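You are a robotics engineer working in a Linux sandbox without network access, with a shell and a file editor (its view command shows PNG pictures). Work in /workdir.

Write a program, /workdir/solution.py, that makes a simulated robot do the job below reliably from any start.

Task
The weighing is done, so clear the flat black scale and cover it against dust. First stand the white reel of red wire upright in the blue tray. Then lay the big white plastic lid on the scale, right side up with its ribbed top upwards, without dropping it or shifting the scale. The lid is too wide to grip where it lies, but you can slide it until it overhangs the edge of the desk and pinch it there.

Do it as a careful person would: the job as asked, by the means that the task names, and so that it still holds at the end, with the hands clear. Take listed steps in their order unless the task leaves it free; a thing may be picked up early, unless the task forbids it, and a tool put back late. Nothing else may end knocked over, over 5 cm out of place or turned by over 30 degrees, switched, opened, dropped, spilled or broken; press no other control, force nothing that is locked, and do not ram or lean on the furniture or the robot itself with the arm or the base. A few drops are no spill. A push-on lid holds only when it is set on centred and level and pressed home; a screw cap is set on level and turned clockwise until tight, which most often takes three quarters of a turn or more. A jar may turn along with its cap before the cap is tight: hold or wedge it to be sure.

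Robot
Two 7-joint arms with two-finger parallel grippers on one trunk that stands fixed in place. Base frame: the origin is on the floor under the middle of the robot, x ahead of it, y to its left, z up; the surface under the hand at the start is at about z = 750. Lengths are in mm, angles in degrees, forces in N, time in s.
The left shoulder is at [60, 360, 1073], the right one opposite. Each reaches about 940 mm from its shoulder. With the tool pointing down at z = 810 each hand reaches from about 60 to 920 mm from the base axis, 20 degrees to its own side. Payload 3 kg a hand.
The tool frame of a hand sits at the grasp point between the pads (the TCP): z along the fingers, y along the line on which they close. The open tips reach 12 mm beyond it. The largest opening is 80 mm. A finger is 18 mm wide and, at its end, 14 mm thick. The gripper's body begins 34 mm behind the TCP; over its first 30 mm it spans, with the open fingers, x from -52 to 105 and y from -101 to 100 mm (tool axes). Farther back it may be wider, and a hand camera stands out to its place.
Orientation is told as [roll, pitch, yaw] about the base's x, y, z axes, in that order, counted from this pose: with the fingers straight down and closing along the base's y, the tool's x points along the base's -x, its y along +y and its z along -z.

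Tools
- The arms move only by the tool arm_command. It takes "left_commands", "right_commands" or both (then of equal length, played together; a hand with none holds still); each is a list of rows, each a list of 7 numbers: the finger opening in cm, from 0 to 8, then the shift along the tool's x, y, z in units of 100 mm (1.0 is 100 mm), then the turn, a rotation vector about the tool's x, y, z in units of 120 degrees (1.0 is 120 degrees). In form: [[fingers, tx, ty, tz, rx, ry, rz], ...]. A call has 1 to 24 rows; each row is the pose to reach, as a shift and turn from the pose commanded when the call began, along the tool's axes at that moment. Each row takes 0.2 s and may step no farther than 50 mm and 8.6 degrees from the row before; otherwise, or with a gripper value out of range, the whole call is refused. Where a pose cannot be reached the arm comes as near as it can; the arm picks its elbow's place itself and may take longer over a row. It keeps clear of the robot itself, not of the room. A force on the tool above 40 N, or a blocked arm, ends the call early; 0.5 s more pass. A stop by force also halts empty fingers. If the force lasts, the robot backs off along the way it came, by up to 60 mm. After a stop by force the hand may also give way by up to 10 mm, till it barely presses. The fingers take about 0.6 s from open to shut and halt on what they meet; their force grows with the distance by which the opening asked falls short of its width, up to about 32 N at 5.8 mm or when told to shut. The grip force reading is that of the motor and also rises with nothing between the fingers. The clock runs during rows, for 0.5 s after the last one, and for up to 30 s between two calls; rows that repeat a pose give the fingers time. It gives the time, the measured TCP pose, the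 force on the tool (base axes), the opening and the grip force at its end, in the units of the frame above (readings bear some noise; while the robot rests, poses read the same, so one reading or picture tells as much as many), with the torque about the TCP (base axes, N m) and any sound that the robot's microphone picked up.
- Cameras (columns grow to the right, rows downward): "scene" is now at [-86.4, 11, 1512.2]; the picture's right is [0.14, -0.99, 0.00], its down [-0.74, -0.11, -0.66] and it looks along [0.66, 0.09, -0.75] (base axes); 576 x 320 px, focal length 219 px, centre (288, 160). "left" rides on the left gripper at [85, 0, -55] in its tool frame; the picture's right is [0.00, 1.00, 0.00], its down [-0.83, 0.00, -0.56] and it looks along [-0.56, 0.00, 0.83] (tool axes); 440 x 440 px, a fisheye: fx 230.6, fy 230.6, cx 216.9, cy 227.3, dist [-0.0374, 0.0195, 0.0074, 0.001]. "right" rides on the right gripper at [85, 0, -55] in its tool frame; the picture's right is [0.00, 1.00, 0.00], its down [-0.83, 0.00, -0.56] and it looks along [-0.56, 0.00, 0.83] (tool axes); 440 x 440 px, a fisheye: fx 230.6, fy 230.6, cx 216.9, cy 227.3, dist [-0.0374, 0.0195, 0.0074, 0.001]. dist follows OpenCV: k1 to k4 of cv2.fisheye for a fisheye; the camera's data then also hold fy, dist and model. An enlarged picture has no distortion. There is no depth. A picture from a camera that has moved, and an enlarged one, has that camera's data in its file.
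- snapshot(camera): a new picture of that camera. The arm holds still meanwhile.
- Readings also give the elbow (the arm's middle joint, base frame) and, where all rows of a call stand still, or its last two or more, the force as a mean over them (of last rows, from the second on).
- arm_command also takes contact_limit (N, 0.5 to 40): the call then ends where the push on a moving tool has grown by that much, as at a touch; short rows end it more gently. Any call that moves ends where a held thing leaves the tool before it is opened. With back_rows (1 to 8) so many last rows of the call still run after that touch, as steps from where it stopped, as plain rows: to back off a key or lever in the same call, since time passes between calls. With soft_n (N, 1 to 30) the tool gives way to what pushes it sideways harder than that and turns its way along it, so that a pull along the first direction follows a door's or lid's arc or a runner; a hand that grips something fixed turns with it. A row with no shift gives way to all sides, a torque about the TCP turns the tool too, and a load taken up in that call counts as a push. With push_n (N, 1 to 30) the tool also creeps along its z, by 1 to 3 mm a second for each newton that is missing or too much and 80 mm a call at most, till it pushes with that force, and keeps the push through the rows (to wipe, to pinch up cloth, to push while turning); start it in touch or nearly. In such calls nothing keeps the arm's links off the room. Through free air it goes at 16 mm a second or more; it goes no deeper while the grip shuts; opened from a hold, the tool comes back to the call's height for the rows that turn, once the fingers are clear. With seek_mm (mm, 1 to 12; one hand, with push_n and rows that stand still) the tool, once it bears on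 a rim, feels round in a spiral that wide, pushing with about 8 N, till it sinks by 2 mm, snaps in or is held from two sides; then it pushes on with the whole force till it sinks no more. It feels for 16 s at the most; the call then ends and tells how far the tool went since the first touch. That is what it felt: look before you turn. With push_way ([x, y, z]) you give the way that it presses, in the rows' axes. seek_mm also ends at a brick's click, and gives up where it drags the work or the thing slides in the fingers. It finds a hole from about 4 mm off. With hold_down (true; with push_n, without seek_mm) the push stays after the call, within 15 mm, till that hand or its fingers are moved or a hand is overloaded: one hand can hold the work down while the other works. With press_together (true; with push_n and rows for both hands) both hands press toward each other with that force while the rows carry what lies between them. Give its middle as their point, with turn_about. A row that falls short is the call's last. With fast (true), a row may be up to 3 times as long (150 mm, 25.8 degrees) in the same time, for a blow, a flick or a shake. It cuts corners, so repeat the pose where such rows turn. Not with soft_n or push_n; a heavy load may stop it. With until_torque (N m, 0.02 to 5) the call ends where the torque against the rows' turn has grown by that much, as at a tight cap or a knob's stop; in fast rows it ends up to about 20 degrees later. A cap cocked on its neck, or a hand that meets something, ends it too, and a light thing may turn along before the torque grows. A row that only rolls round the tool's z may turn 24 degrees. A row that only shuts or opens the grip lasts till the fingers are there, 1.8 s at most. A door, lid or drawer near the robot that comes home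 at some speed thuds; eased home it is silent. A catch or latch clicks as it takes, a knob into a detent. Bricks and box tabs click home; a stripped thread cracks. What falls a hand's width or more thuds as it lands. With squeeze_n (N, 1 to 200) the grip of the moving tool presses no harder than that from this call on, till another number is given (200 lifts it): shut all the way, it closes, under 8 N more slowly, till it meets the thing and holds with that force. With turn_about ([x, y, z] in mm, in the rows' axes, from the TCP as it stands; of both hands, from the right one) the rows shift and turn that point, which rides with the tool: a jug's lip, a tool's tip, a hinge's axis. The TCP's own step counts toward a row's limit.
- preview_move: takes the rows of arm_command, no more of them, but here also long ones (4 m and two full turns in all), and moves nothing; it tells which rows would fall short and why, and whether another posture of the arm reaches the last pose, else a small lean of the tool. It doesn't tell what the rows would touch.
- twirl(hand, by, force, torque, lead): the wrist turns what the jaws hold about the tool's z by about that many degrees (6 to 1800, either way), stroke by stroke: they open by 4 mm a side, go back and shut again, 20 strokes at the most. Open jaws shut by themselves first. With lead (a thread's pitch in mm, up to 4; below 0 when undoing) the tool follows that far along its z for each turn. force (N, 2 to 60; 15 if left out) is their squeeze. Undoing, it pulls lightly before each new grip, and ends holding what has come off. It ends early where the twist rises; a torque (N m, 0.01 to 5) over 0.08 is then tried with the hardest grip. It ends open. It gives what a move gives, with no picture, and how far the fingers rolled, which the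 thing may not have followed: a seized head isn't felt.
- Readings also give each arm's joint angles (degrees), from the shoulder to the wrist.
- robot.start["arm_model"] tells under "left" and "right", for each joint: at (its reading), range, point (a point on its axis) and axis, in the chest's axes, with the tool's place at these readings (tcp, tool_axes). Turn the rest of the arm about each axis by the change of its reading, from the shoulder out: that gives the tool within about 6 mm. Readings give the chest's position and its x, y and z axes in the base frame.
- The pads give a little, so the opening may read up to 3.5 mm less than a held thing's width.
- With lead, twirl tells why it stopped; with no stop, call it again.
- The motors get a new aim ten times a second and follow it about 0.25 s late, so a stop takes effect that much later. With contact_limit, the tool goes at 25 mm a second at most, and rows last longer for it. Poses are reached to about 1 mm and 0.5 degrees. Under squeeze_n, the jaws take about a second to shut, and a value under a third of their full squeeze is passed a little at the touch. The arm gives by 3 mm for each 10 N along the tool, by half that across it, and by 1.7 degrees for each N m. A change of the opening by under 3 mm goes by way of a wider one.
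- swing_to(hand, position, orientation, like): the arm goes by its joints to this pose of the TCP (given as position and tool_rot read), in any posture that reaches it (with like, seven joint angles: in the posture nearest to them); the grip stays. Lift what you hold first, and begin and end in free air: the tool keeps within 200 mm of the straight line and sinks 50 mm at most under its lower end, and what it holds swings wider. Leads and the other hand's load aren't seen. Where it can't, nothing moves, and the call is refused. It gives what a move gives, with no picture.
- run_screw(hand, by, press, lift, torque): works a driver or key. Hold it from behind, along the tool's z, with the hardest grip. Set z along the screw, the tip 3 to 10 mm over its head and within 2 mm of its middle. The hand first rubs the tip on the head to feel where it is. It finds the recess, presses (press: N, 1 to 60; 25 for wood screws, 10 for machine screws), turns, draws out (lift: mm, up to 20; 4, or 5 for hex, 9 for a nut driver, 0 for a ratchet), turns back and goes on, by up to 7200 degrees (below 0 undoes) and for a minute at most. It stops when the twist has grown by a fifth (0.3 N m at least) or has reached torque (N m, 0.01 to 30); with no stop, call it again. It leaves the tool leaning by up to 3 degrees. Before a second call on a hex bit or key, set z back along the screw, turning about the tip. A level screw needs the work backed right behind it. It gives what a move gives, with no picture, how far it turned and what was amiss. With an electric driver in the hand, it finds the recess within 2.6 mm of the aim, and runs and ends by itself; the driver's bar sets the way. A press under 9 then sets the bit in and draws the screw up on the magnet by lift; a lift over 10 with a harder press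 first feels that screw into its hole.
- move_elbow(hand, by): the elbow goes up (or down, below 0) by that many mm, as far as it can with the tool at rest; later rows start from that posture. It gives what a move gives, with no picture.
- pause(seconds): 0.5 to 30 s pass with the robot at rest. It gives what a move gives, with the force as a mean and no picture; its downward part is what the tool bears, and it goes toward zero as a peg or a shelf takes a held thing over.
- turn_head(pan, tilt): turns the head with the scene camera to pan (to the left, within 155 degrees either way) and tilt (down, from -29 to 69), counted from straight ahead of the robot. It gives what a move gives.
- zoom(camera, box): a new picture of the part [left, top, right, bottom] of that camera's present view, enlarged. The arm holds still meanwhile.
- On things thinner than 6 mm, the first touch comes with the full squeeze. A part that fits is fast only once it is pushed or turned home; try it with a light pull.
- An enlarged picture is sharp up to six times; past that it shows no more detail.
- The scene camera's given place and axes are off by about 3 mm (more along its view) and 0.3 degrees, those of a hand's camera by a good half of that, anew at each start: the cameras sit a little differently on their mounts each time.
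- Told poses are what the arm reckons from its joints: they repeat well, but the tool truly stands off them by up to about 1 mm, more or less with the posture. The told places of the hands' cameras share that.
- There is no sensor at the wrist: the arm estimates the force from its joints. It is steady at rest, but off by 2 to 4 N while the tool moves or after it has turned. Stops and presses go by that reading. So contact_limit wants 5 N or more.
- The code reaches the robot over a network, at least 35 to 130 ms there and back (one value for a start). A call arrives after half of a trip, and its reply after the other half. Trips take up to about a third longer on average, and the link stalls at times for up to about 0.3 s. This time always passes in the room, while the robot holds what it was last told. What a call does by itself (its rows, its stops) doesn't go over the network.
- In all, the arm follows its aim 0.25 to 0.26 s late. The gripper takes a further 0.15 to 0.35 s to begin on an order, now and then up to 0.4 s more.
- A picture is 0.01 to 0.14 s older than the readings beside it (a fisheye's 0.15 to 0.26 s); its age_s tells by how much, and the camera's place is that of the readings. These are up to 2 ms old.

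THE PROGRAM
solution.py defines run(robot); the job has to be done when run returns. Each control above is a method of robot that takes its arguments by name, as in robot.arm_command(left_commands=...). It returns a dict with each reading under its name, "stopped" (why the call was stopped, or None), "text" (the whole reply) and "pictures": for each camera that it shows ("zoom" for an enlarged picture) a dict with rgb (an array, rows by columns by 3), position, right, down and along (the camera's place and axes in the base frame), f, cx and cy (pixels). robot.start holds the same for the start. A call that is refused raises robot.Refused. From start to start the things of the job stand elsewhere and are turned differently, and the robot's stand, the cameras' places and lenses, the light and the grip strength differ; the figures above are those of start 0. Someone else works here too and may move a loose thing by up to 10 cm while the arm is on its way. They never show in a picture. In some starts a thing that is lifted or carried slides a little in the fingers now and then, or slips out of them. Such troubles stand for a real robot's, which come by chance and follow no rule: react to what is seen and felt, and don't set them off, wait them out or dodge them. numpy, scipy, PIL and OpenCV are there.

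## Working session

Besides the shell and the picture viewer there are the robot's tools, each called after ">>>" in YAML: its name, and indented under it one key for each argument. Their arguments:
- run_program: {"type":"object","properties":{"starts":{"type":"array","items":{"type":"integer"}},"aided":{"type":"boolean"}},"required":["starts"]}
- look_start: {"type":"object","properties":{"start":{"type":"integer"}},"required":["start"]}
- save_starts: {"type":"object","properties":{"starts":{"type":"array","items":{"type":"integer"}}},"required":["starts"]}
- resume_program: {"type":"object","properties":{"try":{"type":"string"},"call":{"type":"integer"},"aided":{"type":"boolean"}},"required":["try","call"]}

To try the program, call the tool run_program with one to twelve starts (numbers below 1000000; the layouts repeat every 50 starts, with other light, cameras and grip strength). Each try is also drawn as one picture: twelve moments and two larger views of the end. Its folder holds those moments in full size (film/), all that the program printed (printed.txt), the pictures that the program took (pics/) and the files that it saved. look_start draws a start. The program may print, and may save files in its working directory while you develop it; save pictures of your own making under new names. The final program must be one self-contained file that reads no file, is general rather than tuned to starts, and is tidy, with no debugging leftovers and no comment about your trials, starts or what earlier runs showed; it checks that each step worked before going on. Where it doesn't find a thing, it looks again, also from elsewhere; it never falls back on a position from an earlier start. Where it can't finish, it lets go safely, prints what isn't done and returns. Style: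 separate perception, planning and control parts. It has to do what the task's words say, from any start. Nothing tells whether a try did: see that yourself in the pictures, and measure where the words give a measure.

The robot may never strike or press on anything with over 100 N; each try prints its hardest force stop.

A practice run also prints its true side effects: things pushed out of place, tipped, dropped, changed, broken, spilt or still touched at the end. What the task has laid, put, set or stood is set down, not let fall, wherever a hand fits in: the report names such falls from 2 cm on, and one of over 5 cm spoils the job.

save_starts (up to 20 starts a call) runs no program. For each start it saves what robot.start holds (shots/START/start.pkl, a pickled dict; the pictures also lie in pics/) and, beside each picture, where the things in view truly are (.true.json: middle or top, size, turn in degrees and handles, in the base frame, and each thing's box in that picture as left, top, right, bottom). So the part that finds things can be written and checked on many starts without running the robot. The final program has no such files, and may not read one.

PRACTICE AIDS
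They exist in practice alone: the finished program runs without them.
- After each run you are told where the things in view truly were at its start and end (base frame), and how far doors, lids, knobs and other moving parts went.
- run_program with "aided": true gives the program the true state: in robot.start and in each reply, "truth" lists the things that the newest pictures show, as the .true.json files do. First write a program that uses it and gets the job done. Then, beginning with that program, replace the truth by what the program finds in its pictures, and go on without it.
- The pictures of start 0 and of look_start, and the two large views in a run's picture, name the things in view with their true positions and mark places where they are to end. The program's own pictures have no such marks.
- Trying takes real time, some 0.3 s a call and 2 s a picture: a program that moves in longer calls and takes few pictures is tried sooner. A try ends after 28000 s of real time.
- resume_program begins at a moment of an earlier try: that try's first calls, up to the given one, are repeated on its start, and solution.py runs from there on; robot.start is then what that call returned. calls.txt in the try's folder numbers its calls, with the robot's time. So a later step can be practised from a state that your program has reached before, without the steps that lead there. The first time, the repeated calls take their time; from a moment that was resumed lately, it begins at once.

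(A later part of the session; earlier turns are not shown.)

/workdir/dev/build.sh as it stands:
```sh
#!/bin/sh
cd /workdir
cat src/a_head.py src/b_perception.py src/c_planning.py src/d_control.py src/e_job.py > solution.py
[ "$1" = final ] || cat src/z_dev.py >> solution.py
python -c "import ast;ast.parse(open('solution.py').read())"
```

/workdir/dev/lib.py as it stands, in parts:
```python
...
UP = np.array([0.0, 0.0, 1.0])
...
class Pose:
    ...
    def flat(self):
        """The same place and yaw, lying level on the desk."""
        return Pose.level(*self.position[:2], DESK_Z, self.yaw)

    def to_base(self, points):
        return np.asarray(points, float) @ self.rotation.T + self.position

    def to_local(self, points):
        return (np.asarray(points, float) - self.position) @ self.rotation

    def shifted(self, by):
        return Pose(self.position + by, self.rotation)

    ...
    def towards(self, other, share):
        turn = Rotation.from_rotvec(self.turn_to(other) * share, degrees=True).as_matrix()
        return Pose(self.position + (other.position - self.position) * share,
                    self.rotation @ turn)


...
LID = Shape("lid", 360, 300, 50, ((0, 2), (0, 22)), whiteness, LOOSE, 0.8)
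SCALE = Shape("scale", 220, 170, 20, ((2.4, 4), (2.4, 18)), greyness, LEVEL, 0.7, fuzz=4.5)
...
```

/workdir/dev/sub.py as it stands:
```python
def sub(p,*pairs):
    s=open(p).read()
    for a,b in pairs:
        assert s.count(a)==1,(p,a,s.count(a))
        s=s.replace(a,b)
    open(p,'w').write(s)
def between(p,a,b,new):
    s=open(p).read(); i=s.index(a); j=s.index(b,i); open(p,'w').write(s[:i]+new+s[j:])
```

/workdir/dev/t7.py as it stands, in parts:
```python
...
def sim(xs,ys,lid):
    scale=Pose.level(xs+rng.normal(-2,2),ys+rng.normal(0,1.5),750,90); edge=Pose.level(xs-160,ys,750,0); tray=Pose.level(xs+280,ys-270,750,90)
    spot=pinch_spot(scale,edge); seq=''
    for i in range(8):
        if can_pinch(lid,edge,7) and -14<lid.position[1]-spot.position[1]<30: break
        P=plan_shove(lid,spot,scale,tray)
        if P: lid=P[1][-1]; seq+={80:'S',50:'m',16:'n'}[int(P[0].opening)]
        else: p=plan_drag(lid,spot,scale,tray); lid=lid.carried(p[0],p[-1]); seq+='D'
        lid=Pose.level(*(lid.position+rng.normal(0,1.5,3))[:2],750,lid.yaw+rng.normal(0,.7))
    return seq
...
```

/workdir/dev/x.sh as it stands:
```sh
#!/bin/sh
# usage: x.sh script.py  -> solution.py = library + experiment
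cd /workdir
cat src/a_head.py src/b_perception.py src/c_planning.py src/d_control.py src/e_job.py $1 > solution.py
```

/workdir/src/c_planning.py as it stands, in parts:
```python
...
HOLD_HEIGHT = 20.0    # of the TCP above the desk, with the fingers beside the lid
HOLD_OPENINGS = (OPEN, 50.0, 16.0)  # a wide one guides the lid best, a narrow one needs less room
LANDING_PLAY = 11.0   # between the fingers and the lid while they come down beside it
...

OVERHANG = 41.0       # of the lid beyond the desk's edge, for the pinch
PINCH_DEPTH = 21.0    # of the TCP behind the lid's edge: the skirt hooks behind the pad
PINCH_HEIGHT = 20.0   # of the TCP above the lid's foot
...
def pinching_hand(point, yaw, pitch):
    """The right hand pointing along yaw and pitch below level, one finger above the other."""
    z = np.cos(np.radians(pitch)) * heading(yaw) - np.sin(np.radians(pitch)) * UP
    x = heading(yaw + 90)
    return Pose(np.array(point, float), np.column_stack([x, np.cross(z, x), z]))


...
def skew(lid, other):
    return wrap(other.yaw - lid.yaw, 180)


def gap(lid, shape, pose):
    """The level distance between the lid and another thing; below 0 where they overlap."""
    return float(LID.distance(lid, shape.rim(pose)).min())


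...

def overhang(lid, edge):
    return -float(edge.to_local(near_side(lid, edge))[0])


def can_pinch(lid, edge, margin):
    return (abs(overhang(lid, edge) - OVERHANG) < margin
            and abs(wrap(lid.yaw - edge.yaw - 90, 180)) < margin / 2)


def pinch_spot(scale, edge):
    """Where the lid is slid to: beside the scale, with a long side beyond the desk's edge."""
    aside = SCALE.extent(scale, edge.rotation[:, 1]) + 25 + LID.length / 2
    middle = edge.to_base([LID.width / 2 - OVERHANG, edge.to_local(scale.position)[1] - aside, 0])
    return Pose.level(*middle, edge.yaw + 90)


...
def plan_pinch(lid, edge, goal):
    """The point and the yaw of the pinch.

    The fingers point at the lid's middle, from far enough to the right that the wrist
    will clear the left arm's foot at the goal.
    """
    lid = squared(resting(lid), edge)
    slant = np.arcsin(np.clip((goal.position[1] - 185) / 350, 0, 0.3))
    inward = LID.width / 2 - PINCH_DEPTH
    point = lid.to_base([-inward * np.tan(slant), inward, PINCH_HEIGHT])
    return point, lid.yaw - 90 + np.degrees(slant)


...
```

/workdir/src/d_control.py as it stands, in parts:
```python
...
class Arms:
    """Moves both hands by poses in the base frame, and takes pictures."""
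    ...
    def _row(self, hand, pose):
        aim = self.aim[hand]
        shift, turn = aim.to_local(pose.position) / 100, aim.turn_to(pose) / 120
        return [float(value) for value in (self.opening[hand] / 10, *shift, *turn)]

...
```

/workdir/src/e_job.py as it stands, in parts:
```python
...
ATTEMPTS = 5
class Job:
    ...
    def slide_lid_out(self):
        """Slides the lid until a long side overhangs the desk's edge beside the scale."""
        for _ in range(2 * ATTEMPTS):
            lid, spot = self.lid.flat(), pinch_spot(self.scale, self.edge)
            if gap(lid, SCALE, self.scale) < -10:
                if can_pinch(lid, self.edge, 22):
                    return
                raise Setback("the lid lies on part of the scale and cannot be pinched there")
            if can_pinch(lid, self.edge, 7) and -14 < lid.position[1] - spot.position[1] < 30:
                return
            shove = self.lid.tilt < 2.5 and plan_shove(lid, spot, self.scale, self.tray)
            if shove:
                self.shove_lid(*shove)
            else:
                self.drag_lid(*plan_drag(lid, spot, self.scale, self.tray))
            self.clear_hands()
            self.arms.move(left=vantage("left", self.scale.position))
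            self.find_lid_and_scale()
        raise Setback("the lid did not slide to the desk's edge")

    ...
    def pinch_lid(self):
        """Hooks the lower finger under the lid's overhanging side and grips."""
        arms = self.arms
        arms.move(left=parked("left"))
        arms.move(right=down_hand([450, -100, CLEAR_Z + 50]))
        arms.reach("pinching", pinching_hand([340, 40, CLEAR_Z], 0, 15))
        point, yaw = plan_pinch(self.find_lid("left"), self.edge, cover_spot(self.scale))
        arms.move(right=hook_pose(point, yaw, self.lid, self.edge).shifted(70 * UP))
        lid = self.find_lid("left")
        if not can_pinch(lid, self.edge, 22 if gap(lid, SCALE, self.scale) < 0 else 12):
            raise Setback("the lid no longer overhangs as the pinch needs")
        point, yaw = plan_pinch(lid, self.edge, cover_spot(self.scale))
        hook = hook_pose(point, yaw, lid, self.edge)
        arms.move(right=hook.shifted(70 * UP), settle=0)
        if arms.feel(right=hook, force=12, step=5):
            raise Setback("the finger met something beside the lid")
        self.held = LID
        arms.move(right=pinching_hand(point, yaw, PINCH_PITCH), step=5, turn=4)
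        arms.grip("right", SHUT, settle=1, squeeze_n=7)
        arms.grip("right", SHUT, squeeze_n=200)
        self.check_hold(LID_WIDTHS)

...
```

>>> run_program:
  starts: [1,13,57,4,11,25,72,24]
  aided: true

```text
start 1: the program ran to its end; ended at 307 s after 178 calls; force stops 0; side effects: none; picture: runs/032_start1/film.png
truly, at the start (base frame, mm): red wire reel middle [510.0, 202.0, 791.0], turned -90.0 degrees; blue board tray top [790.0, -50.0, 752.0], turned -90.0 degrees; box lid middle [486.0, -180.0, 762.0], turned 76.0 degrees; parts scale middle [510.0, 220.0, 759.0], turned 180.0 degrees; parts scale tare button middle [455.0, 306.0, 769.0], slid to -0.0 (shut 0.0, open 2.0); blue board tray middle [790.0, -50.0, 761.0], turned -90.0 degrees; pliers middle [643.0, 468.0, 758.0], turned -84.0 degrees; bench supply voltage knob middle [846.0, 246.0, 812.0], turned to 0.0 degrees (shut 0.0, open 270.0); bench supply current limit knob middle [846.0, 295.0, 812.0], turned to 135.0 degrees (shut 0.0, open 270.0); cross screwdriver middle [795.0, 430.0, 765.0], turned -86.0 degrees; black supply lead middle [837.0, 172.0, 752.0]; kit tester function knob middle [871.0, 379.0, 808.0], turned to 0.0 degrees (shut 0.0, open 270.0); red supply lead middle [844.0, 166.0, 752.0]; driver board middle [940.0, -205.0, 760.0], turned 91.0 degrees; number 4 gate lead middle [923.0, -60.0, 752.0]; number 2 gate lead middle [933.0, -59.0, 753.0]
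truly, at the end (base frame, mm): red wire reel middle [795.0, -48.0, 775.0], turned -119.0 degrees; blue board tray top [790.0, -50.0, 752.0], turned -90.0 degrees; box lid middle [450.0, -94.0, 762.0], turned 88.0 degrees; parts scale middle [510.0, 220.0, 759.0], turned 180.0 degrees; parts scale tare button middle [455.0, 306.0, 769.0], slid to -0.0 (shut 0.0, open 2.0)
truly, parts that move: parts scale tare button slides from 0 (shut) to 2 (open) mm: -0 at the start, -0 to -0 on the way, -0 at the end; bench supply voltage knob turns from 0 (shut) to 270 (open) degrees: 0 at the start, 0 to 0 on the way, 0 at the end; bench supply current limit knob turns from 0 (shut) to 270 (open) degrees: 135 at the start, 135 to 135 on the way, 135 at the end; kit tester function knob turns from 0 (shut) to 270 (open) degrees: 0 at the start, 0 to 0 on the way, 0 at the end; bench supply power button slides from 0 (shut) to 2 (open) mm: -0 at the start, -0 to -0 on the way, -0 at the end; pulse rate knob turns from 0 (shut) to 270 (open) degrees: 0 at the start, 0 to 0 on the way, 0 at the end
! 76 move<pinch_lid<cover_scale  right hand out of reach, approached as far as the arm can: row 4 (row 4: the arm would meet the robot's body; short by 5.0 mm and 6.0 degrees)
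Setback: a hand fell short of its pose.
! 100 move<pinch_lid<cover_scale  right hand out of reach, approached as far as the arm can: row 3 (row 3: the arm would meet the robot's body; short by 2.0 mm and 3.0 degrees)
Setback: a hand fell short of its pose.
! 124 move<pinch_lid<cover_scale  right hand out of reach, approached as far as the arm can: row 3 (row 3: the arm would meet the robot's body; short by 2.0 mm and 3.0 degrees)
Setback: a hand fell short of its pose.
! 148 move<pinch_lid<cover_scale  right hand out of reach, approached as far as the arm can: row 3 (row 3: the arm would meet the robot's body; short by 2.0 mm and 3.0 degrees)
Setback: a hand fell short of its pose.
! 172 move<pinch_lid<cover_scale  right hand out of reach, approached as far as the arm can: row 3 (row 3: the arm would meet the robot's body; short by 2.0 mm and 3.0 degrees)
Setback: a hand fell short of its pose.
Not done: lay the lid on the scale; see that the reel still stands in the tray.

start 13: the program ran to its end; ended at 226 s after 125 calls; force stops 0; side effects: none; picture: runs/032_start13/film.png
truly, at the start (base frame, mm): red wire reel middle [610.0, 202.0, 791.0], turned -90.0 degrees; blue board tray top [890.0, -50.0, 752.0], turned -90.0 degrees; box lid middle [615.0, -122.0, 762.0], turned -171.0 degrees; parts scale middle [610.0, 220.0, 759.0], turned 180.0 degrees; parts scale tare button middle [555.0, 306.0, 769.0], slid to -0.0 (shut 0.0, open 2.0); pliers middle [743.0, 468.0, 758.0], turned -84.0 degrees; bench supply voltage knob middle [946.0, 246.0, 812.0], turned to 0.0 degrees (shut 0.0, open 270.0); bench supply current limit knob middle [946.0, 295.0, 812.0], turned to 135.0 degrees (shut 0.0, open 270.0); cross screwdriver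 middle [895.0, 430.0, 765.0], turned -86.0 degrees; blue board tray middle [890.0, -50.0, 761.0], turned -90.0 degrees; black supply lead middle [937.0, 172.0, 752.0]
truly, at the end (base frame, mm): red wire reel middle [891.0, -50.0, 775.0], turned -115.0 degrees; blue board tray top [890.0, -50.0, 752.0], turned -90.0 degrees; box lid middle [602.0, 186.0, 764.0], turned 90.0 degrees; blue board tray middle [890.0, -50.0, 761.0], turned -90.0 degrees; supply lead plug middle [820.0, 115.0, 753.0], turned -90.0 degrees; driver power lead middle [1021.0, -58.0, 752.0]; number 4 gate lead middle [1023.0, -60.0, 752.0]; number 2 gate lead middle [1033.0, -59.0, 753.0]; number 3 gate lead middle [1038.0, -54.0, 753.0]; number 1 gate lead middle [1042.0, -50.0, 752.0]; 4A gate lead plug middle [1047.0, -153.0, 753.0], turned -110.0 degrees; green plug middle [991.0, -260.0, 753.0], turned -53.0 degrees; red plug middle [1056.0, -13.0, 753.0], turned 122.0 degrees; driver board middle [1040.0, -205.0, 760.0], turned 91.0 degrees; 2A gate lead plug middle [1063.0, -128.0, 753.0], turned 52.0 degrees; 3A gate lead plug middle [1060.0, -147.0, 753.0], turned -133.0 degrees
truly, parts that move: parts scale tare button slides from 0 (shut) to 2 (open) mm: -0 at the start, -0 to 0.3 on the way, 0.3 at the end; bench supply voltage knob turns from 0 (shut) to 270 (open) degrees: 0 at the start, 0 to 0 on the way, 0 at the end; bench supply current limit knob turns from 0 (shut) to 270 (open) degrees: 135 at the start, 135 to 135 on the way, 135 at the end; bench supply power button slides from 0 (shut) to 2 (open) mm: -0 at the start, -0 to -0 on the way, -0 at the end; kit tester function knob turns from 0 (shut) to 270 (open) degrees: 0 at the start, 0 to 0 on the way, 0 at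 the end
Done: the reel stands in the tray and the lid covers the scale.

start 57: the program ran to its end; ended at 244 s after 136 calls; force stops 0; side effects: none; picture: runs/032_start57/film.png
truly, at the start (base frame, mm): red wire reel middle [610.0, 202.0, 791.0], turned -90.0 degrees; blue board tray top [890.0, -50.0, 752.0], turned -90.0 degrees; box lid middle [627.0, -238.0, 762.0], turned 5.0 degrees; parts scale middle [610.0, 220.0, 759.0], turned -180.0 degrees; parts scale tare button middle [555.0, 306.0, 769.0], slid to -0.0 (shut 0.0, open 2.0)
truly, at the end (base frame, mm): red wire reel middle [891.0, -49.0, 775.0], turned -118.0 degrees; blue board tray top [890.0, -50.0, 752.0], turned -90.0 degrees; box lid middle [605.0, 187.0, 764.0], turned -90.0 degrees; blue board tray middle [890.0, -50.0, 761.0], turned -90.0 degrees; supply lead plug middle [820.0, 115.0, 753.0], turned -90.0 degrees; driver power lead middle [1021.0, -58.0, 752.0]; number 4 gate lead middle [1023.0, -60.0, 752.0]; number 2 gate lead middle [1033.0, -59.0, 753.0]; number 3 gate lead middle [1038.0, -54.0, 753.0]; number 1 gate lead middle [1042.0, -50.0, 752.0]; 4A gate lead plug middle [1047.0, -152.0, 753.0], turned -110.0 degrees; red plug middle [1056.0, -13.0, 753.0], turned 122.0 degrees; green plug middle [991.0, -260.0, 753.0], turned -53.0 degrees; 2A gate lead plug middle [1063.0, -127.0, 753.0], turned 52.0 degrees; driver board middle [1040.0, -205.0, 760.0], turned 92.0 degrees; 3A gate lead plug middle [1060.0, -147.0, 753.0], turned -133.0 degrees
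truly, parts that move: parts scale tare button slides from 0 (shut) to 2 (open) mm: -0 at the start, -0 to 0.3 on the way, 0.3 at the end; bench supply voltage knob turns from 0 (shut) to 270 (open) degrees: 0 at the start, 0 to 0 on the way, 0 at the end; bench supply current limit knob turns from 0 (shut) to 270 (open) degrees: 135 at the start, 135 to 135 on the way, 135 at the end; bench supply power button slides from 0 (shut) to 2 (open) mm: -0 at the start, -0 to -0 on the way, -0 at the end; kit tester function knob turns from 0 (shut) to 270 (open) degrees: 0 at the start, 0 to 0 on the way, 0 at the end
! 103 grip<ease_open<lay_lid_down  right hand out of reach, approached as far as the arm can: row 1 (row 1: the arm can't take that pose from this posture; short by 0.0 mm and 3.0 degrees)
Done: the reel stands in the tray and the lid covers the scale.

start 4: the program ran to its end; ended at 227 s after 141 calls; force stops 0; side effects: none; picture: runs/032_start4/film.png
truly, at the start (base frame, mm): red wire reel middle [510.0, 152.0, 791.0], turned -90.0 degrees; blue board tray top [790.0, -100.0, 752.0], turned -90.0 degrees; box lid middle [479.0, -161.0, 762.0], turned -101.0 degrees; parts scale middle [510.0, 170.0, 759.0], turned -180.0 degrees; blue board tray middle [790.0, -100.0, 761.0], turned -90.0 degrees; parts scale tare button middle [455.0, 256.0, 769.0], slid to -0.0 (shut 0.0, open 2.0); supply lead plug middle [720.0, 65.0, 753.0], turned -90.0 degrees; bench supply voltage knob middle [846.0, 196.0, 812.0], turned to 0.0 degrees (shut 0.0, open 270.0); bench supply current limit knob middle [846.0, 245.0, 812.0], turned to 135.0 degrees (shut 0.0, open 270.0); pliers middle [643.0, 418.0, 758.0], turned -84.0 degrees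; number 4 gate lead middle [923.0, -110.0, 752.0]; number 2 gate lead middle [933.0, -109.0, 753.0]; driver board middle [940.0, -255.0, 760.0], turned 92.0 degrees; kit tester function knob middle [871.0, 329.0, 808.0], turned to 0.0 degrees (shut 0.0, open 270.0); number 3 gate lead middle [938.0, -104.0, 753.0]; black supply lead middle [837.0, 122.0, 752.0]
truly, at the end (base frame, mm): red wire reel middle [789.0, -100.0, 775.0], turned -120.0 degrees; blue board tray top [790.0, -100.0, 752.0], turned -90.0 degrees; box lid middle [505.0, 137.0, 764.0], turned -90.0 degrees; blue board tray middle [790.0, -100.0, 761.0], turned -90.0 degrees; supply lead plug middle [720.0, 65.0, 753.0], turned -90.0 degrees; driver power lead middle [921.0, -108.0, 752.0]; number 4 gate lead middle [923.0, -110.0, 752.0]; number 2 gate lead middle [933.0, -109.0, 753.0]; number 3 gate lead middle [938.0, -104.0, 753.0]; number 1 gate lead middle [942.0, -100.0, 752.0]; 4A gate lead plug middle [947.0, -202.0, 753.0], turned -110.0 degrees; red plug middle [956.0, -63.0, 753.0], turned 122.0 degrees; green plug middle [891.0, -310.0, 753.0], turned -53.0 degrees; 2A gate lead plug middle [963.0, -177.0, 753.0], turned 52.0 degrees; driver board middle [940.0, -255.0, 760.0], turned 92.0 degrees; 3A gate lead plug middle [960.0, -197.0, 753.0], turned -133.0 degrees
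truly, parts that move: parts scale tare button slides from 0 (shut) to 2 (open) mm: -0 at the start, -0 to 0.2 on the way, 0.2 at the end; bench supply voltage knob turns from 0 (shut) to 270 (open) degrees: 0 at the start, 0 to 0 on the way, 0 at the end; bench supply current limit knob turns from 0 (shut) to 270 (open) degrees: 135 at the start, 135 to 135 on the way, 135 at the end; kit tester function knob turns from 0 (shut) to 270 (open) degrees: 0 at the start, 0 to 0 on the way, 0 at the end; bench supply power button slides from 0 (shut) to 2 (open) mm: -0 at the start, -0 to -0 on the way, -0 at the end
! 108 grip<ease_open<lay_lid_down  right hand out of reach, approached as far as the arm can: row 1 (row 1: the arm can't take that pose from this posture; short by 0.0 mm and 3.0 degrees)
Done: the reel stands in the tray and the lid covers the scale.

start 11: the program ran to its end; ended at 547 s after 366 calls; force stops 0; side effects: none; picture: runs/032_start11/film.png
truly, at the start (base frame, mm): red wire reel middle [560.0, 202.0, 791.0], turned -90.0 degrees; blue board tray top [840.0, -50.0, 752.0], turned -90.0 degrees; box lid middle [592.0, -119.0, 762.0], turned -100.0 degrees; parts scale middle [560.0, 220.0, 759.0], turned 180.0 degrees; parts scale tare button middle [505.0, 306.0, 769.0], slid to -0.0 (shut 0.0, open 2.0); blue board tray middle [840.0, -50.0, 761.0], turned -90.0 degrees; bench supply voltage knob middle [896.0, 246.0, 812.0], turned to 0.0 degrees (shut 0.0, open 270.0); bench supply current limit knob middle [896.0, 295.0, 812.0], turned to 135.0 degrees (shut 0.0, open 270.0); pliers middle [693.0, 468.0, 758.0], turned -84.0 degrees; kit tester function knob middle [921.0, 379.0, 808.0], turned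 to 0.0 degrees (shut 0.0, open 270.0); driver board middle [990.0, -205.0, 760.0], turned 91.0 degrees
truly, at the end (base frame, mm): red wire reel middle [844.0, -47.0, 775.0], turned -117.0 degrees; blue board tray top [840.0, -50.0, 752.0], turned -90.0 degrees; box lid middle [555.0, 184.0, 764.0], turned -91.0 degrees; blue board tray middle [840.0, -50.0, 761.0], turned -90.0 degrees; supply lead plug middle [770.0, 115.0, 753.0], turned -90.0 degrees; driver power lead middle [971.0, -58.0, 752.0]; number 4 gate lead middle [973.0, -60.0, 752.0]; number 2 gate lead middle [983.0, -59.0, 753.0]; number 3 gate lead middle [988.0, -54.0, 753.0]; number 1 gate lead middle [992.0, -50.0, 752.0]; 4A gate lead plug middle [997.0, -152.0, 753.0], turned -110.0 degrees; red plug middle [1006.0, -13.0, 753.0], turned 122.0 degrees; green plug middle [941.0, -260.0, 753.0], turned -53.0 degrees; 2A gate lead plug middle [1013.0, -128.0, 753.0], turned 52.0 degrees; driver board middle [990.0, -205.0, 760.0], turned 91.0 degrees; 3A gate lead plug middle [1010.0, -147.0, 753.0], turned -133.0 degrees
truly, parts that move: parts scale tare button slides from 0 (shut) to 2 (open) mm: -0 at the start, -0 to 0.2 on the way, 0.2 at the end; bench supply voltage knob turns from 0 (shut) to 270 (open) degrees: 0 at the start, 0 to 0 on the way, 0 at the end; bench supply current limit knob turns from 0 (shut) to 270 (open) degrees: 135 at the start, 135 to 135 on the way, 135 at the end; kit tester function knob turns from 0 (shut) to 270 (open) degrees: 0 at the start, 0 to 0 on the way, 0 at the end; bench supply power button slides from 0 (shut) to 2 (open) mm: -0 at the start, -0 to -0 on the way, -0 at the end
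Setback: the lid did not slide to the desk's edge.
Done: the reel stands in the tray and the lid covers the scale.

start 25: the program ran to its end; ended at 181 s after 105 calls; force stops 0; side effects: none; picture: runs/032_start25/film.png
truly, at the start (base frame, mm): red wire reel middle [610.0, 202.0, 791.0], turned -90.0 degrees; blue board tray top [890.0, -50.0, 752.0], turned -90.0 degrees; box lid middle [600.0, -96.0, 762.0], turned 86.0 degrees; parts scale middle [610.0, 220.0, 759.0], turned -180.0 degrees; parts scale tare button middle [555.0, 306.0, 769.0], slid to -0.0 (shut 0.0, open 2.0); pliers middle [743.0, 468.0, 758.0], turned -84.0 degrees; blue board tray middle [890.0, -50.0, 761.0], turned -90.0 degrees
truly, at the end (base frame, mm): red wire reel middle [890.0, -50.0, 775.0], turned -115.0 degrees; blue board tray top [890.0, -50.0, 752.0], turned -90.0 degrees; box lid middle [608.0, 186.0, 764.0], turned 90.0 degrees; blue board tray middle [890.0, -50.0, 761.0], turned -90.0 degrees; supply lead plug middle [820.0, 115.0, 753.0], turned -90.0 degrees; driver power lead middle [1021.0, -58.0, 752.0]; number 4 gate lead middle [1023.0, -60.0, 752.0]; number 2 gate lead middle [1033.0, -59.0, 753.0]; number 3 gate lead middle [1038.0, -54.0, 753.0]; number 1 gate lead middle [1042.0, -50.0, 752.0]; 4A gate lead plug middle [1047.0, -152.0, 753.0], turned -110.0 degrees; green plug middle [991.0, -260.0, 753.0], turned -53.0 degrees; red plug middle [1056.0, -13.0, 753.0], turned 122.0 degrees; 2A gate lead plug middle [1063.0, -127.0, 753.0], turned 52.0 degrees; driver board middle [1040.0, -205.0, 760.0], turned 92.0 degrees; 3A gate lead plug middle [1060.0, -147.0, 753.0], turned -133.0 degrees
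truly, parts that move: parts scale tare button slides from 0 (shut) to 2 (open) mm: -0 at the start, -0 to 0.3 on the way, 0.3 at the end; bench supply voltage knob turns from 0 (shut) to 270 (open) degrees: 0 at the start, 0 to 0 on the way, 0 at the end; bench supply current limit knob turns from 0 (shut) to 270 (open) degrees: 135 at the start, 135 to 135 on the way, 135 at the end; bench supply power button slides from 0 (shut) to 2 (open) mm: -0 at the start, -0 to -0 on the way, -0 at the end; kit tester function knob turns from 0 (shut) to 270 (open) degrees: 0 at the start, 0 to 0 on the way, 0 at the end
Done: the reel stands in the tray and the lid covers the scale.

start 72: the program ran to its end; ended at 208 s after 121 calls; force stops 0; side effects: none; picture: runs/032_start72/film.png
truly, at the start (base frame, mm): red wire reel middle [560.0, 152.0, 791.0], turned -90.0 degrees; blue board tray top [840.0, -100.0, 752.0], turned -90.0 degrees; box lid middle [508.0, -289.0, 761.0], turned 89.0 degrees; parts scale middle [560.0, 170.0, 759.0], turned 180.0 degrees; parts scale tare button middle [505.0, 256.0, 769.0], slid to -0.0 (shut 0.0, open 2.0); pliers middle [693.0, 418.0, 758.0], turned -84.0 degrees; bench supply voltage knob middle [896.0, 196.0, 812.0], turned to 0.0 degrees (shut 0.0, open 270.0); bench supply current limit knob middle [896.0, 245.0, 812.0], turned to 135.0 degrees (shut 0.0, open 270.0)
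truly, at the end (base frame, mm): red wire reel middle [840.0, -99.0, 775.0], turned -117.0 degrees; blue board tray top [840.0, -100.0, 752.0], turned -90.0 degrees; box lid middle [558.0, 136.0, 764.0], turned 90.0 degrees; blue board tray middle [840.0, -100.0, 761.0], turned -90.0 degrees; supply lead plug middle [770.0, 65.0, 753.0], turned -90.0 degrees; driver power lead middle [971.0, -108.0, 752.0]; number 4 gate lead middle [973.0, -110.0, 752.0]; number 2 gate lead middle [983.0, -109.0, 753.0]; number 3 gate lead middle [988.0, -104.0, 753.0]; number 1 gate lead middle [992.0, -100.0, 752.0]; 4A gate lead plug middle [997.0, -202.0, 753.0], turned -110.0 degrees; red plug middle [1006.0, -63.0, 753.0], turned 122.0 degrees; green plug middle [941.0, -310.0, 753.0], turned -53.0 degrees; 2A gate lead plug middle [1013.0, -178.0, 753.0], turned 52.0 degrees; 3A gate lead plug middle [1010.0, -197.0, 753.0], turned -133.0 degrees; driver board middle [990.0, -255.0, 760.0], turned 91.0 degrees
truly, parts that move: parts scale tare button slides from 0 (shut) to 2 (open) mm: -0 at the start, -0 to 0.3 on the way, 0.3 at the end; bench supply voltage knob turns from 0 (shut) to 270 (open) degrees: 0 at the start, 0 to 0 on the way, 0 at the end; bench supply current limit knob turns from 0 (shut) to 270 (open) degrees: 135 at the start, 135 to 135 on the way, 135 at the end; bench supply power button slides from 0 (shut) to 2 (open) mm: -0 at the start, -0 to -0 on the way, -0 at the end; kit tester function knob turns from 0 (shut) to 270 (open) degrees: 0 at the start, 0 to 0 on the way, 0 at the end; pulse rate knob turns from 0 (shut) to 270 (open) degrees: 0 at the start, 0 to 0 on the way, 0 at the end
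Done: the reel stands in the tray and the lid covers the scale.

start 24: the program ran to its end; ended at 197 s after 109 calls; force stops 0; side effects: none; picture: runs/032_start24/film.png
truly, at the start (base frame, mm): red wire reel middle [560.0, 202.0, 791.0], turned -90.0 degrees; blue board tray top [840.0, -50.0, 752.0], turned -90.0 degrees; box lid middle [569.0, -112.0, 762.0], turned 101.0 degrees; parts scale middle [560.0, 220.0, 759.0], turned 180.0 degrees; parts scale tare button middle [505.0, 306.0, 769.0], slid to -0.0 (shut 0.0, open 2.0); pliers middle [693.0, 468.0, 758.0], turned -84.0 degrees; bench supply current limit knob middle [896.0, 295.0, 812.0], turned to 135.0 degrees (shut 0.0, open 270.0); cross screwdriver middle [845.0, 430.0, 765.0], turned -86.0 degrees; bench supply voltage knob middle [896.0, 246.0, 812.0], turned to 0.0 degrees (shut 0.0, open 270.0); kit tester function knob middle [921.0, 379.0, 808.0], turned to 0.0 degrees (shut 0.0, open 270.0); practice board middle [760.0, 610.0, 753.0], turned -82.0 degrees; blue board tray middle [840.0, -50.0, 761.0], turned -90.0 degrees; black supply lead middle [887.0, 172.0, 752.0]; red supply lead middle [894.0, 166.0, 752.0]; bench supply middle [973.0, 270.0, 815.0], turned -90.0 degrees
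truly, at the end (base frame, mm): red wire reel middle [842.0, -49.0, 775.0], turned -116.0 degrees; blue board tray top [840.0, -50.0, 752.0], turned -90.0 degrees; box lid middle [556.0, 186.0, 764.0], turned 90.0 degrees; blue board tray middle [840.0, -50.0, 761.0], turned -90.0 degrees; supply lead plug middle [770.0, 115.0, 753.0], turned -90.0 degrees; driver power lead middle [971.0, -58.0, 752.0]; number 4 gate lead middle [973.0, -60.0, 752.0]; number 2 gate lead middle [983.0, -59.0, 753.0]; number 3 gate lead middle [988.0, -54.0, 753.0]; number 1 gate lead middle [992.0, -50.0, 752.0]; 4A gate lead plug middle [997.0, -152.0, 753.0], turned -110.0 degrees; red plug middle [1006.0, -13.0, 753.0], turned 122.0 degrees; green plug middle [941.0, -260.0, 753.0], turned -53.0 degrees; 2A gate lead plug middle [1013.0, -128.0, 753.0], turned 52.0 degrees; driver board middle [990.0, -205.0, 760.0], turned 91.0 degrees; 3A gate lead plug middle [1010.0, -147.0, 753.0], turned -133.0 degrees
truly, parts that move: parts scale tare button slides from 0 (shut) to 2 (open) mm: -0 at the start, -0 to 0.3 on the way, 0.3 at the end; bench supply current limit knob turns from 0 (shut) to 270 (open) degrees: 135 at the start, 135 to 135 on the way, 135 at the end; bench supply voltage knob turns from 0 (shut) to 270 (open) degrees: 0 at the start, 0 to 0 on the way, 0 at the end; kit tester function knob turns from 0 (shut) to 270 (open) degrees: 0 at the start, 0 to 0 on the way, 0 at the end; bench supply power button slides from 0 (shut) to 2 (open) mm: -0 at the start, -0 to -0 on the way, -0 at the end
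Done: the reel stands in the tray and the lid covers the scale.
```

```bash
cd /workdir; F='s/ w([0-9.]+) g[0-9]+/ w\1/g; s/F\[[^]]*\]//g'; sed -n '/^6[0-9] /,/^79 /p' runs/032_start1/log.txt | head -34| sed -E "$F" | cut -c1-200; echo; grep -E "touchfit|feel<|lid \(|shove_lid<.*q\[" runs/032_start11/log.txt | grep -v "move<" | sed -E "$F; s/q\[[^]]*\]//g" | cut -c1-170 | sed -n '3,30p'
```

```text
60 t89 move<rise<clear_hands l [314.7, 76.6, 899.8] w80.0  q[25, -10, 23, 159, 8, 30, -3] | r [588.5, -265.1, 900.3] w80.0  q[21, 13, -11, 130, 3, 37, 52]  
61 t92 move<slide_lid_out<cover_scale l [527.9, 221.0, 1079.8] w80.0  q[6, -10, 9, 129, 2, 61, 14]  
62 t94 move<views_over<find_lid r [471.4, -94.5, 1080.5] w80.0  q[32, -10, 0, 128, 0, 61, 32]  
63 snapshot right look<views_over<find_lid
     lid ([455.4, -95.2, 742.4], 88.7, 'tilt 0.5 seen 1.00 sup 1.00 spr 0.38') ('TRUE', [450.0, -94.0, 762.0], 88.0, 0, [750.0, 773.0])
64 t96 move<views_over<measure_scale l [527.8, 221.0, 1080.1] w80.0  q[6, -10, 9, 129, 2, 61, 14]  
65 snapshot left look<views_over<measure_scale
     scale ([506.9, 221.6, 751.1], 89.9, 'tilt 0.0 seen 1.00 sup 1.00 spr 0.35') ('TRUE', [510.0, 220.0, 759.0], 180.0, 0, [750.0, 768.0])
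     edge ([346.7, 221.6, 750.0], -0.73)
66 t99 move<pinch_lid<cover_scale l [449.9, 540.4, 1100.4] w80.0  q[-9, -22, -14, 136, -5, 65, -19]  
67 t100 move<pinch_lid<cover_scale r [449.9, -100.4, 950.2] w80.0  q[32, -3, 1, 142, 0, 40, 33]  
68 t105 reach<pinch_lid<cover_scale r [340.0, 39.9, 900.1] w80.0  q[71, 15, 3, 143, -98, 71, -112]  
69 t109 move<views_over<find_lid l [475.4, -94.9, 1079.0] w80.0  q[19, 13, 30, 102, -7, 66, 52]  
70 snapshot left look<views_over<find_lid
     lid ([449.4, -92.7, 750.7], 88.4, 'tilt 0.4 seen 1.00 sup 0.99 spr 0.38') ('TRUE', [450.0, -94.0, 762.0], 88.0, 0, [750.0, 773.0])
71 t111 move<pinch_lid<cover_scale r [301.3, -90.5, 842.0] w80.0  q[63, 3, 0, 162, -105, 50, -106]  
72 t112 move<views_over<find_lid l [469.9, -92.7, 1079.5] w80.0  q[19, 12, 30, 103, -6, 66, 52]  
73 snapshot left look<views_over<find_lid
     lid ([449.3, -92.5, 749.9], 88.4, 'tilt 0.5 seen 1.00 sup 0.98 spr 0.38') ('TRUE', [450.0, -94.0, 762.0], 88.0, 0, [750.0, 773.0])
74 t114 move<pinch_lid<cover_scale r [301.4, -89.0, 843.1] w80.0  q[63, 3, 0, 162, -104, 49, -106]  
75 t117 feel<pinch_lid<cover_scale r [301.2, -89.5, 772.9] w80.0  q[67, 20, -2, 156, -111, 52, -94]  
76 t118 move<pinch_lid<cover_scale r [308.7, -89.6, 772.7] w80.0  q[71, 24, -1, 155, -108, 63, -90]  right hand out of reach, approached as far as the arm can: row 4 (row 4: the arm would meet the rob
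77 t120 grip<lay_lid_down<let_go r [308.7, -89.6, 772.7] w80.0  q[71, 24, -1, 155, -108, 63, -90]  
78 t121 move<views_over<find_lid l [469.9, -92.7, 1079.4] w80.0  q[19, 12, 30, 103, -6, 66, 52]  
79 snapshot left look<views_over<find_lid

19 t32 feel<set_reel_down<stand_reel_in_tray r [838.0, -49.8, 778.4] w47.8   stopped in row 24 (right hand): the force on the tool changed by as much as was asked; the co
     lid ([593.8, -117.8, 748.4], 80.5, 'tilt 0.2 seen 1.00 sup 1.00 spr 0.36') ('TRUE', [592.0, -119.0, 762.0], -100.0, 0, [750.0, 773.0])
     touchfit [-1.5 -1.5  0. ] seen 0.25 sup 1.00 spr 0.49
36 t57 feel<shove_lid<slide_lid_out l [476.1, 83.1, 770.3] w16.0   | r [713.0, -318.8, 769.9] w16.4    
     touchfit [-2.  -0.8  0. ] seen 0.15 sup 1.00 spr 1.42
40 t62 shove_lid<slide_lid_out<cover_scale l [368.3, 75.8, 770.0] w16.0   | r [653.3, -266.3, 769.4] w16.4    
     lid ([541.8, -77.3, 748.2], 80.5, 'tilt 0.4 seen 1.00 sup 1.00 spr 0.34') ('TRUE', [540.0, -79.0, 762.0], -100.0, 0, [750.0, 773.0])
     touchfit [-1.9 -1.8  0. ] seen 0.24 sup 1.00 spr 0.56
50 t78 feel<shove_lid<slide_lid_out l [424.0, 123.4, 769.8] w16.0   | r [660.2, -278.6, 769.4] w16.0    
     touchfit [-2.2 -1.1  0. ] seen 0.15 sup 1.00 spr 1.50
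54 t81 shove_lid<slide_lid_out<cover_scale l [368.5, 76.0, 770.3] w16.0   | r [653.6, -266.0, 770.0] w16.0    
     lid ([542.2, -77.4, 748.1], 80.6, 'tilt 0.4 seen 1.00 sup 1.00 spr 0.34') ('TRUE', [540.0, -79.0, 762.0], -100.0, 0, [750.0, 773.0])
     touchfit [-2.2 -1.6  0. ] seen 0.24 sup 1.00 spr 0.50
64 t97 feel<shove_lid<slide_lid_out l [423.8, 123.8, 770.2] w16.2   | r [660.5, -279.0, 769.6] w16.2    
     touchfit [-2.5 -0.8  0. ] seen 0.15 sup 1.00 spr 1.50
68 t101 shove_lid<slide_lid_out<cover_scale l [368.3, 75.1, 770.3] w16.2   | r [653.1, -266.2, 769.5] w16.2    
     lid ([541.7, -77.3, 748.2], 80.7, 'tilt 0.3 seen 1.00 sup 1.00 spr 0.34') ('TRUE', [540.0, -79.0, 762.0], -99.0, 0, [750.0, 773.0])
     touchfit [-1.8 -1.3  0. ] seen 0.25 sup 1.00 spr 0.50
78 t116 feel<shove_lid<slide_lid_out l [423.5, 123.8, 769.7] w16.2   | r [661.2, -277.9, 769.8] w16.2    
     touchfit [-2.5 -0.9  0. ] seen 0.15 sup 1.00 spr 1.41
82 t120 shove_lid<slide_lid_out<cover_scale l [368.0, 75.3, 770.1] w16.2   | r [653.7, -266.6, 769.6] w16.2    
     lid ([542.1, -77.6, 748.0], 80.8, 'tilt 0.4 seen 1.00 sup 1.00 spr 0.35') ('TRUE', [540.0, -79.0, 762.0], -99.0, 0, [750.0, 773.0])
     touchfit [-2.1 -1.2  0. ] seen 0.25 sup 1.00 spr 0.50
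92 t136 feel<shove_lid<slide_lid_out l [423.4, 122.7, 770.0] w16.0   | r [661.5, -278.5, 769.7] w16.4    
     touchfit [-2.7 -0.7  0. ] seen 0.15 sup 1.00 spr 1.50
96 t139 shove_lid<slide_lid_out<cover_scale l [367.9, 75.3, 770.1] w16.0   | r [653.3, -266.1, 769.6] w16.4    
     lid ([541.7, -77.5, 748.1], 80.8, 'tilt 0.4 seen 1.00 sup 1.00 spr 0.34') ('TRUE', [540.0, -79.0, 762.0], -99.0, 0, [750.0, 773.0])
     touchfit [-2.  -1.1  0. ] seen 0.24 sup 1.00 spr 0.55
```

```bash
cd /workdir; sed -i 's/HOLD_OPENINGS = (OPEN, 50.0, 16.0)/HOLD_OPENINGS = (OPEN, 50.0)/' src/c_planning.py; cat > dev/e4.py <<'E'
def run(robot):
    a=Arms(robot)
    def ok(x,y,yaw):
        p=pinching_hand([x,y,772],yaw,11); h=pinching_hand([x-19,y,772],yaw,35)
        rows=[a._row('right',q) for q in (h.shifted(70*UP),h,h.towards(p,.5),p)]
        r=robot.preview_move(right_commands=rows)
        return r
    print(ok(310,-90,0)['text'][-400:]); print(ok(340,-90,0)['text'][-300:])
    good=lambda r:'short' not in r['text']
    for yl in (-145,-95,-45):
        out=[]
        for yaw in (0,5,10,15,20):
            y=yl-129*np.tan(np.radians(yaw)); lo,hi=270,350
            for _ in range(5):
                m=(lo+hi)/2
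                if good(ok(m,y,yaw)): hi=m
                else: lo=m
            out.append(hi)
        print(yl,out)
E
dev/x.sh dev/e4.py
```

```text
(no output)
```

>>> resume_program:
  try: "032_start1"
  call: 74

```text
start 1: the program ran to its end; ended at 124 s after 77 calls; force stops 0; side effects: none; picture: runs/033_start1/film.png
truly, at the start (base frame, mm): red wire reel middle [510.0, 202.0, 791.0], turned -90.0 degrees; blue board tray top [790.0, -50.0, 752.0], turned -90.0 degrees; box lid middle [486.0, -180.0, 762.0], turned 76.0 degrees; parts scale middle [510.0, 220.0, 759.0], turned 180.0 degrees; parts scale tare button middle [455.0, 306.0, 769.0], slid to -0.0 (shut 0.0, open 2.0); blue board tray middle [790.0, -50.0, 761.0], turned -90.0 degrees; pliers middle [643.0, 468.0, 758.0], turned -84.0 degrees; bench supply voltage knob middle [846.0, 246.0, 812.0], turned to 0.0 degrees (shut 0.0, open 270.0); bench supply current limit knob middle [846.0, 295.0, 812.0], turned to 135.0 degrees (shut 0.0, open 270.0); cross screwdriver middle [795.0, 430.0, 765.0], turned -86.0 degrees; black supply lead middle [837.0, 172.0, 752.0]; kit tester function knob middle [871.0, 379.0, 808.0], turned to 0.0 degrees (shut 0.0, open 270.0); red supply lead middle [844.0, 166.0, 752.0]; driver board middle [940.0, -205.0, 760.0], turned 91.0 degrees; number 4 gate lead middle [923.0, -60.0, 752.0]; number 2 gate lead middle [933.0, -59.0, 753.0]
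truly, at the end (base frame, mm): red wire reel middle [795.0, -48.0, 775.0], turned -119.0 degrees; blue board tray top [790.0, -50.0, 752.0], turned -90.0 degrees; box lid middle [450.0, -94.0, 762.0], turned 88.0 degrees; parts scale middle [510.0, 220.0, 759.0], turned 180.0 degrees; parts scale tare button middle [455.0, 306.0, 769.0], slid to -0.0 (shut 0.0, open 2.0)
truly, parts that move: parts scale tare button slides from 0 (shut) to 2 (open) mm: -0 at the start, -0 to -0 on the way, -0 at the end; bench supply voltage knob turns from 0 (shut) to 270 (open) degrees: 0 at the start, 0 to 0 on the way, 0 at the end; bench supply current limit knob turns from 0 (shut) to 270 (open) degrees: 135 at the start, 135 to 135 on the way, 135 at the end; kit tester function knob turns from 0 (shut) to 270 (open) degrees: 0 at the start, 0 to 0 on the way, 0 at the end
right hand would fall short: row 3, 4 (row 3: the arm would meet the robot's body; short by 8.0 mm and 10.0 degrees; no clear posture reaches the last pose from here; it does with the tool turned by [0.0, 15.0, 0.0] degrees about the base axes)
every row is in reach
-145 [325.0, 325.0, 327.5, 350, 350]
-95 [325.0, 325.0, 325.0, 325.0, 345.0]
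-45 [325.0, 325.0, 325.0, 325.0, 325.0]
```

```bash
cd /workdir; grep -n "HOLD_OPENINGS =" src/c_planning.py; python - <<'E'
exec(open('dev/sub.py').read())
sub('src/c_planning.py',
("OVERHANG = 41.0       # of the lid beyond the desk's edge, for the pinch\n",
 "OVERHANG = 46.0       # of the lid beyond the desk's edge, for the pinch\n"
 "PINCH_LEAST_X = 327.0  # of the TCP: any nearer, and the wrist meets the robot's body\n"),
("""    point = lid.to_base([-inward * np.tan(slant), inward, PINCH_HEIGHT])
""","""    point = lid.to_base([-inward * np.tan(slant), inward, PINCH_HEIGHT])
    point[0] = max(point[0], PINCH_LEAST_X)
"""),
("""edge.to_local(scale.position)[1] - aside, 0])
""","""edge.to_local(scale.position)[1] - aside, 0])
    middle[0] = max(middle[0], PINCH_LEAST_X + 2 - PINCH_DEPTH + LID.width / 2)
"""))
between('src/c_planning.py','def overhang(','def pinch_spot(','''def in_line(lid, spot, margin):
    """Whether the lid overhangs the desk's edge as far and as squarely as it would at spot."""
    return abs(spot.to_local(lid.position)[1]) < margin and abs(skew(lid, spot)) < margin / 2


''')
sub('src/e_job.py',
("""        for _ in range(2 * ATTEMPTS):
            lid, spot = self.lid.flat(), pinch_spot(self.scale, self.edge)
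""","""        for margin in (4, 7, 7, 7, 8, 8, 9, 9):
            lid, spot = self.lid.flat(), pinch_spot(self.scale, self.edge)
"""),
("if can_pinch(lid, self.edge, 22):","if in_line(lid, spot, 22):"),
("if can_pinch(lid, self.edge, 7) and -14","if in_line(lid, spot, margin) and -14"),
("""        if not can_pinch(lid, self.edge, 22 if gap(lid, SCALE, self.scale) < 0 else 12):
""","""        margin = 22 if gap(lid, SCALE, self.scale) < 0 else 11
        if not in_line(lid, pinch_spot(self.scale, self.edge), margin):
"""))
E
sed -i 's/can_pinch(lid,edge,7)/in_line(lid,spot,7 if i else 4)/' dev/t7.py
dev/build.sh final; cp solution.py dev/lib.py; python dev/t7.py | awk 'NR>30 || /[Dmn]S*$/' | tail -22; dev/build.sh
```

```text
22:HOLD_OPENINGS = (OPEN, 50.0)  # a wide one guides the lid best, a narrow one needs less room
510 220 [  19. -342.    0.] 67 DS
510 270 [  10. -309.    0.] 85 DS
560 220 [ -12. -345.    0.] 70 DS
610 220 [  14. -317.    0.] 18 DSS
560 270 [ -22. -325.    0.] 23 DSS
560 220 [ -33. -349.    0.] 66 DS
610 220 [  41. -335.    0.] 76 DDS
610 220 [ -50. -297.    0.] 14 mDmS
610 170 [  50. -452.    0.] 116 DSS
510 270 [ -15. -298.    0.] -19 DSS
560 270 [  43. -316.    0.] 81 DSS
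610 170 [  56. -314.    0.] 89 DS
510 270 [ -27. -343.    0.] 72 DS
610 220 [ -30. -342.    0.] 72 DS
560 270 [   7. -343.    0.] 65 DS
610 170 [  50. -402.    0.] 23 DDSS
610 220 [ -30. -332.    0.] 66 DS
610 170 [  57. -376.    0.] 99 DS
610 220 [  42. -339.    0.] 0 DSS
510 220 [  36. -335.    0.] 76 DDS
610 270 [ -14. -341.    0.] 118 DS
Counter({'S': 131, 'SS': 46, 'DS': 12, 'DSS': 6, 'DDS': 2, 'mDmS': 1, 'mS': 1, 'DDSS': 1}) 9.879424571990967
```

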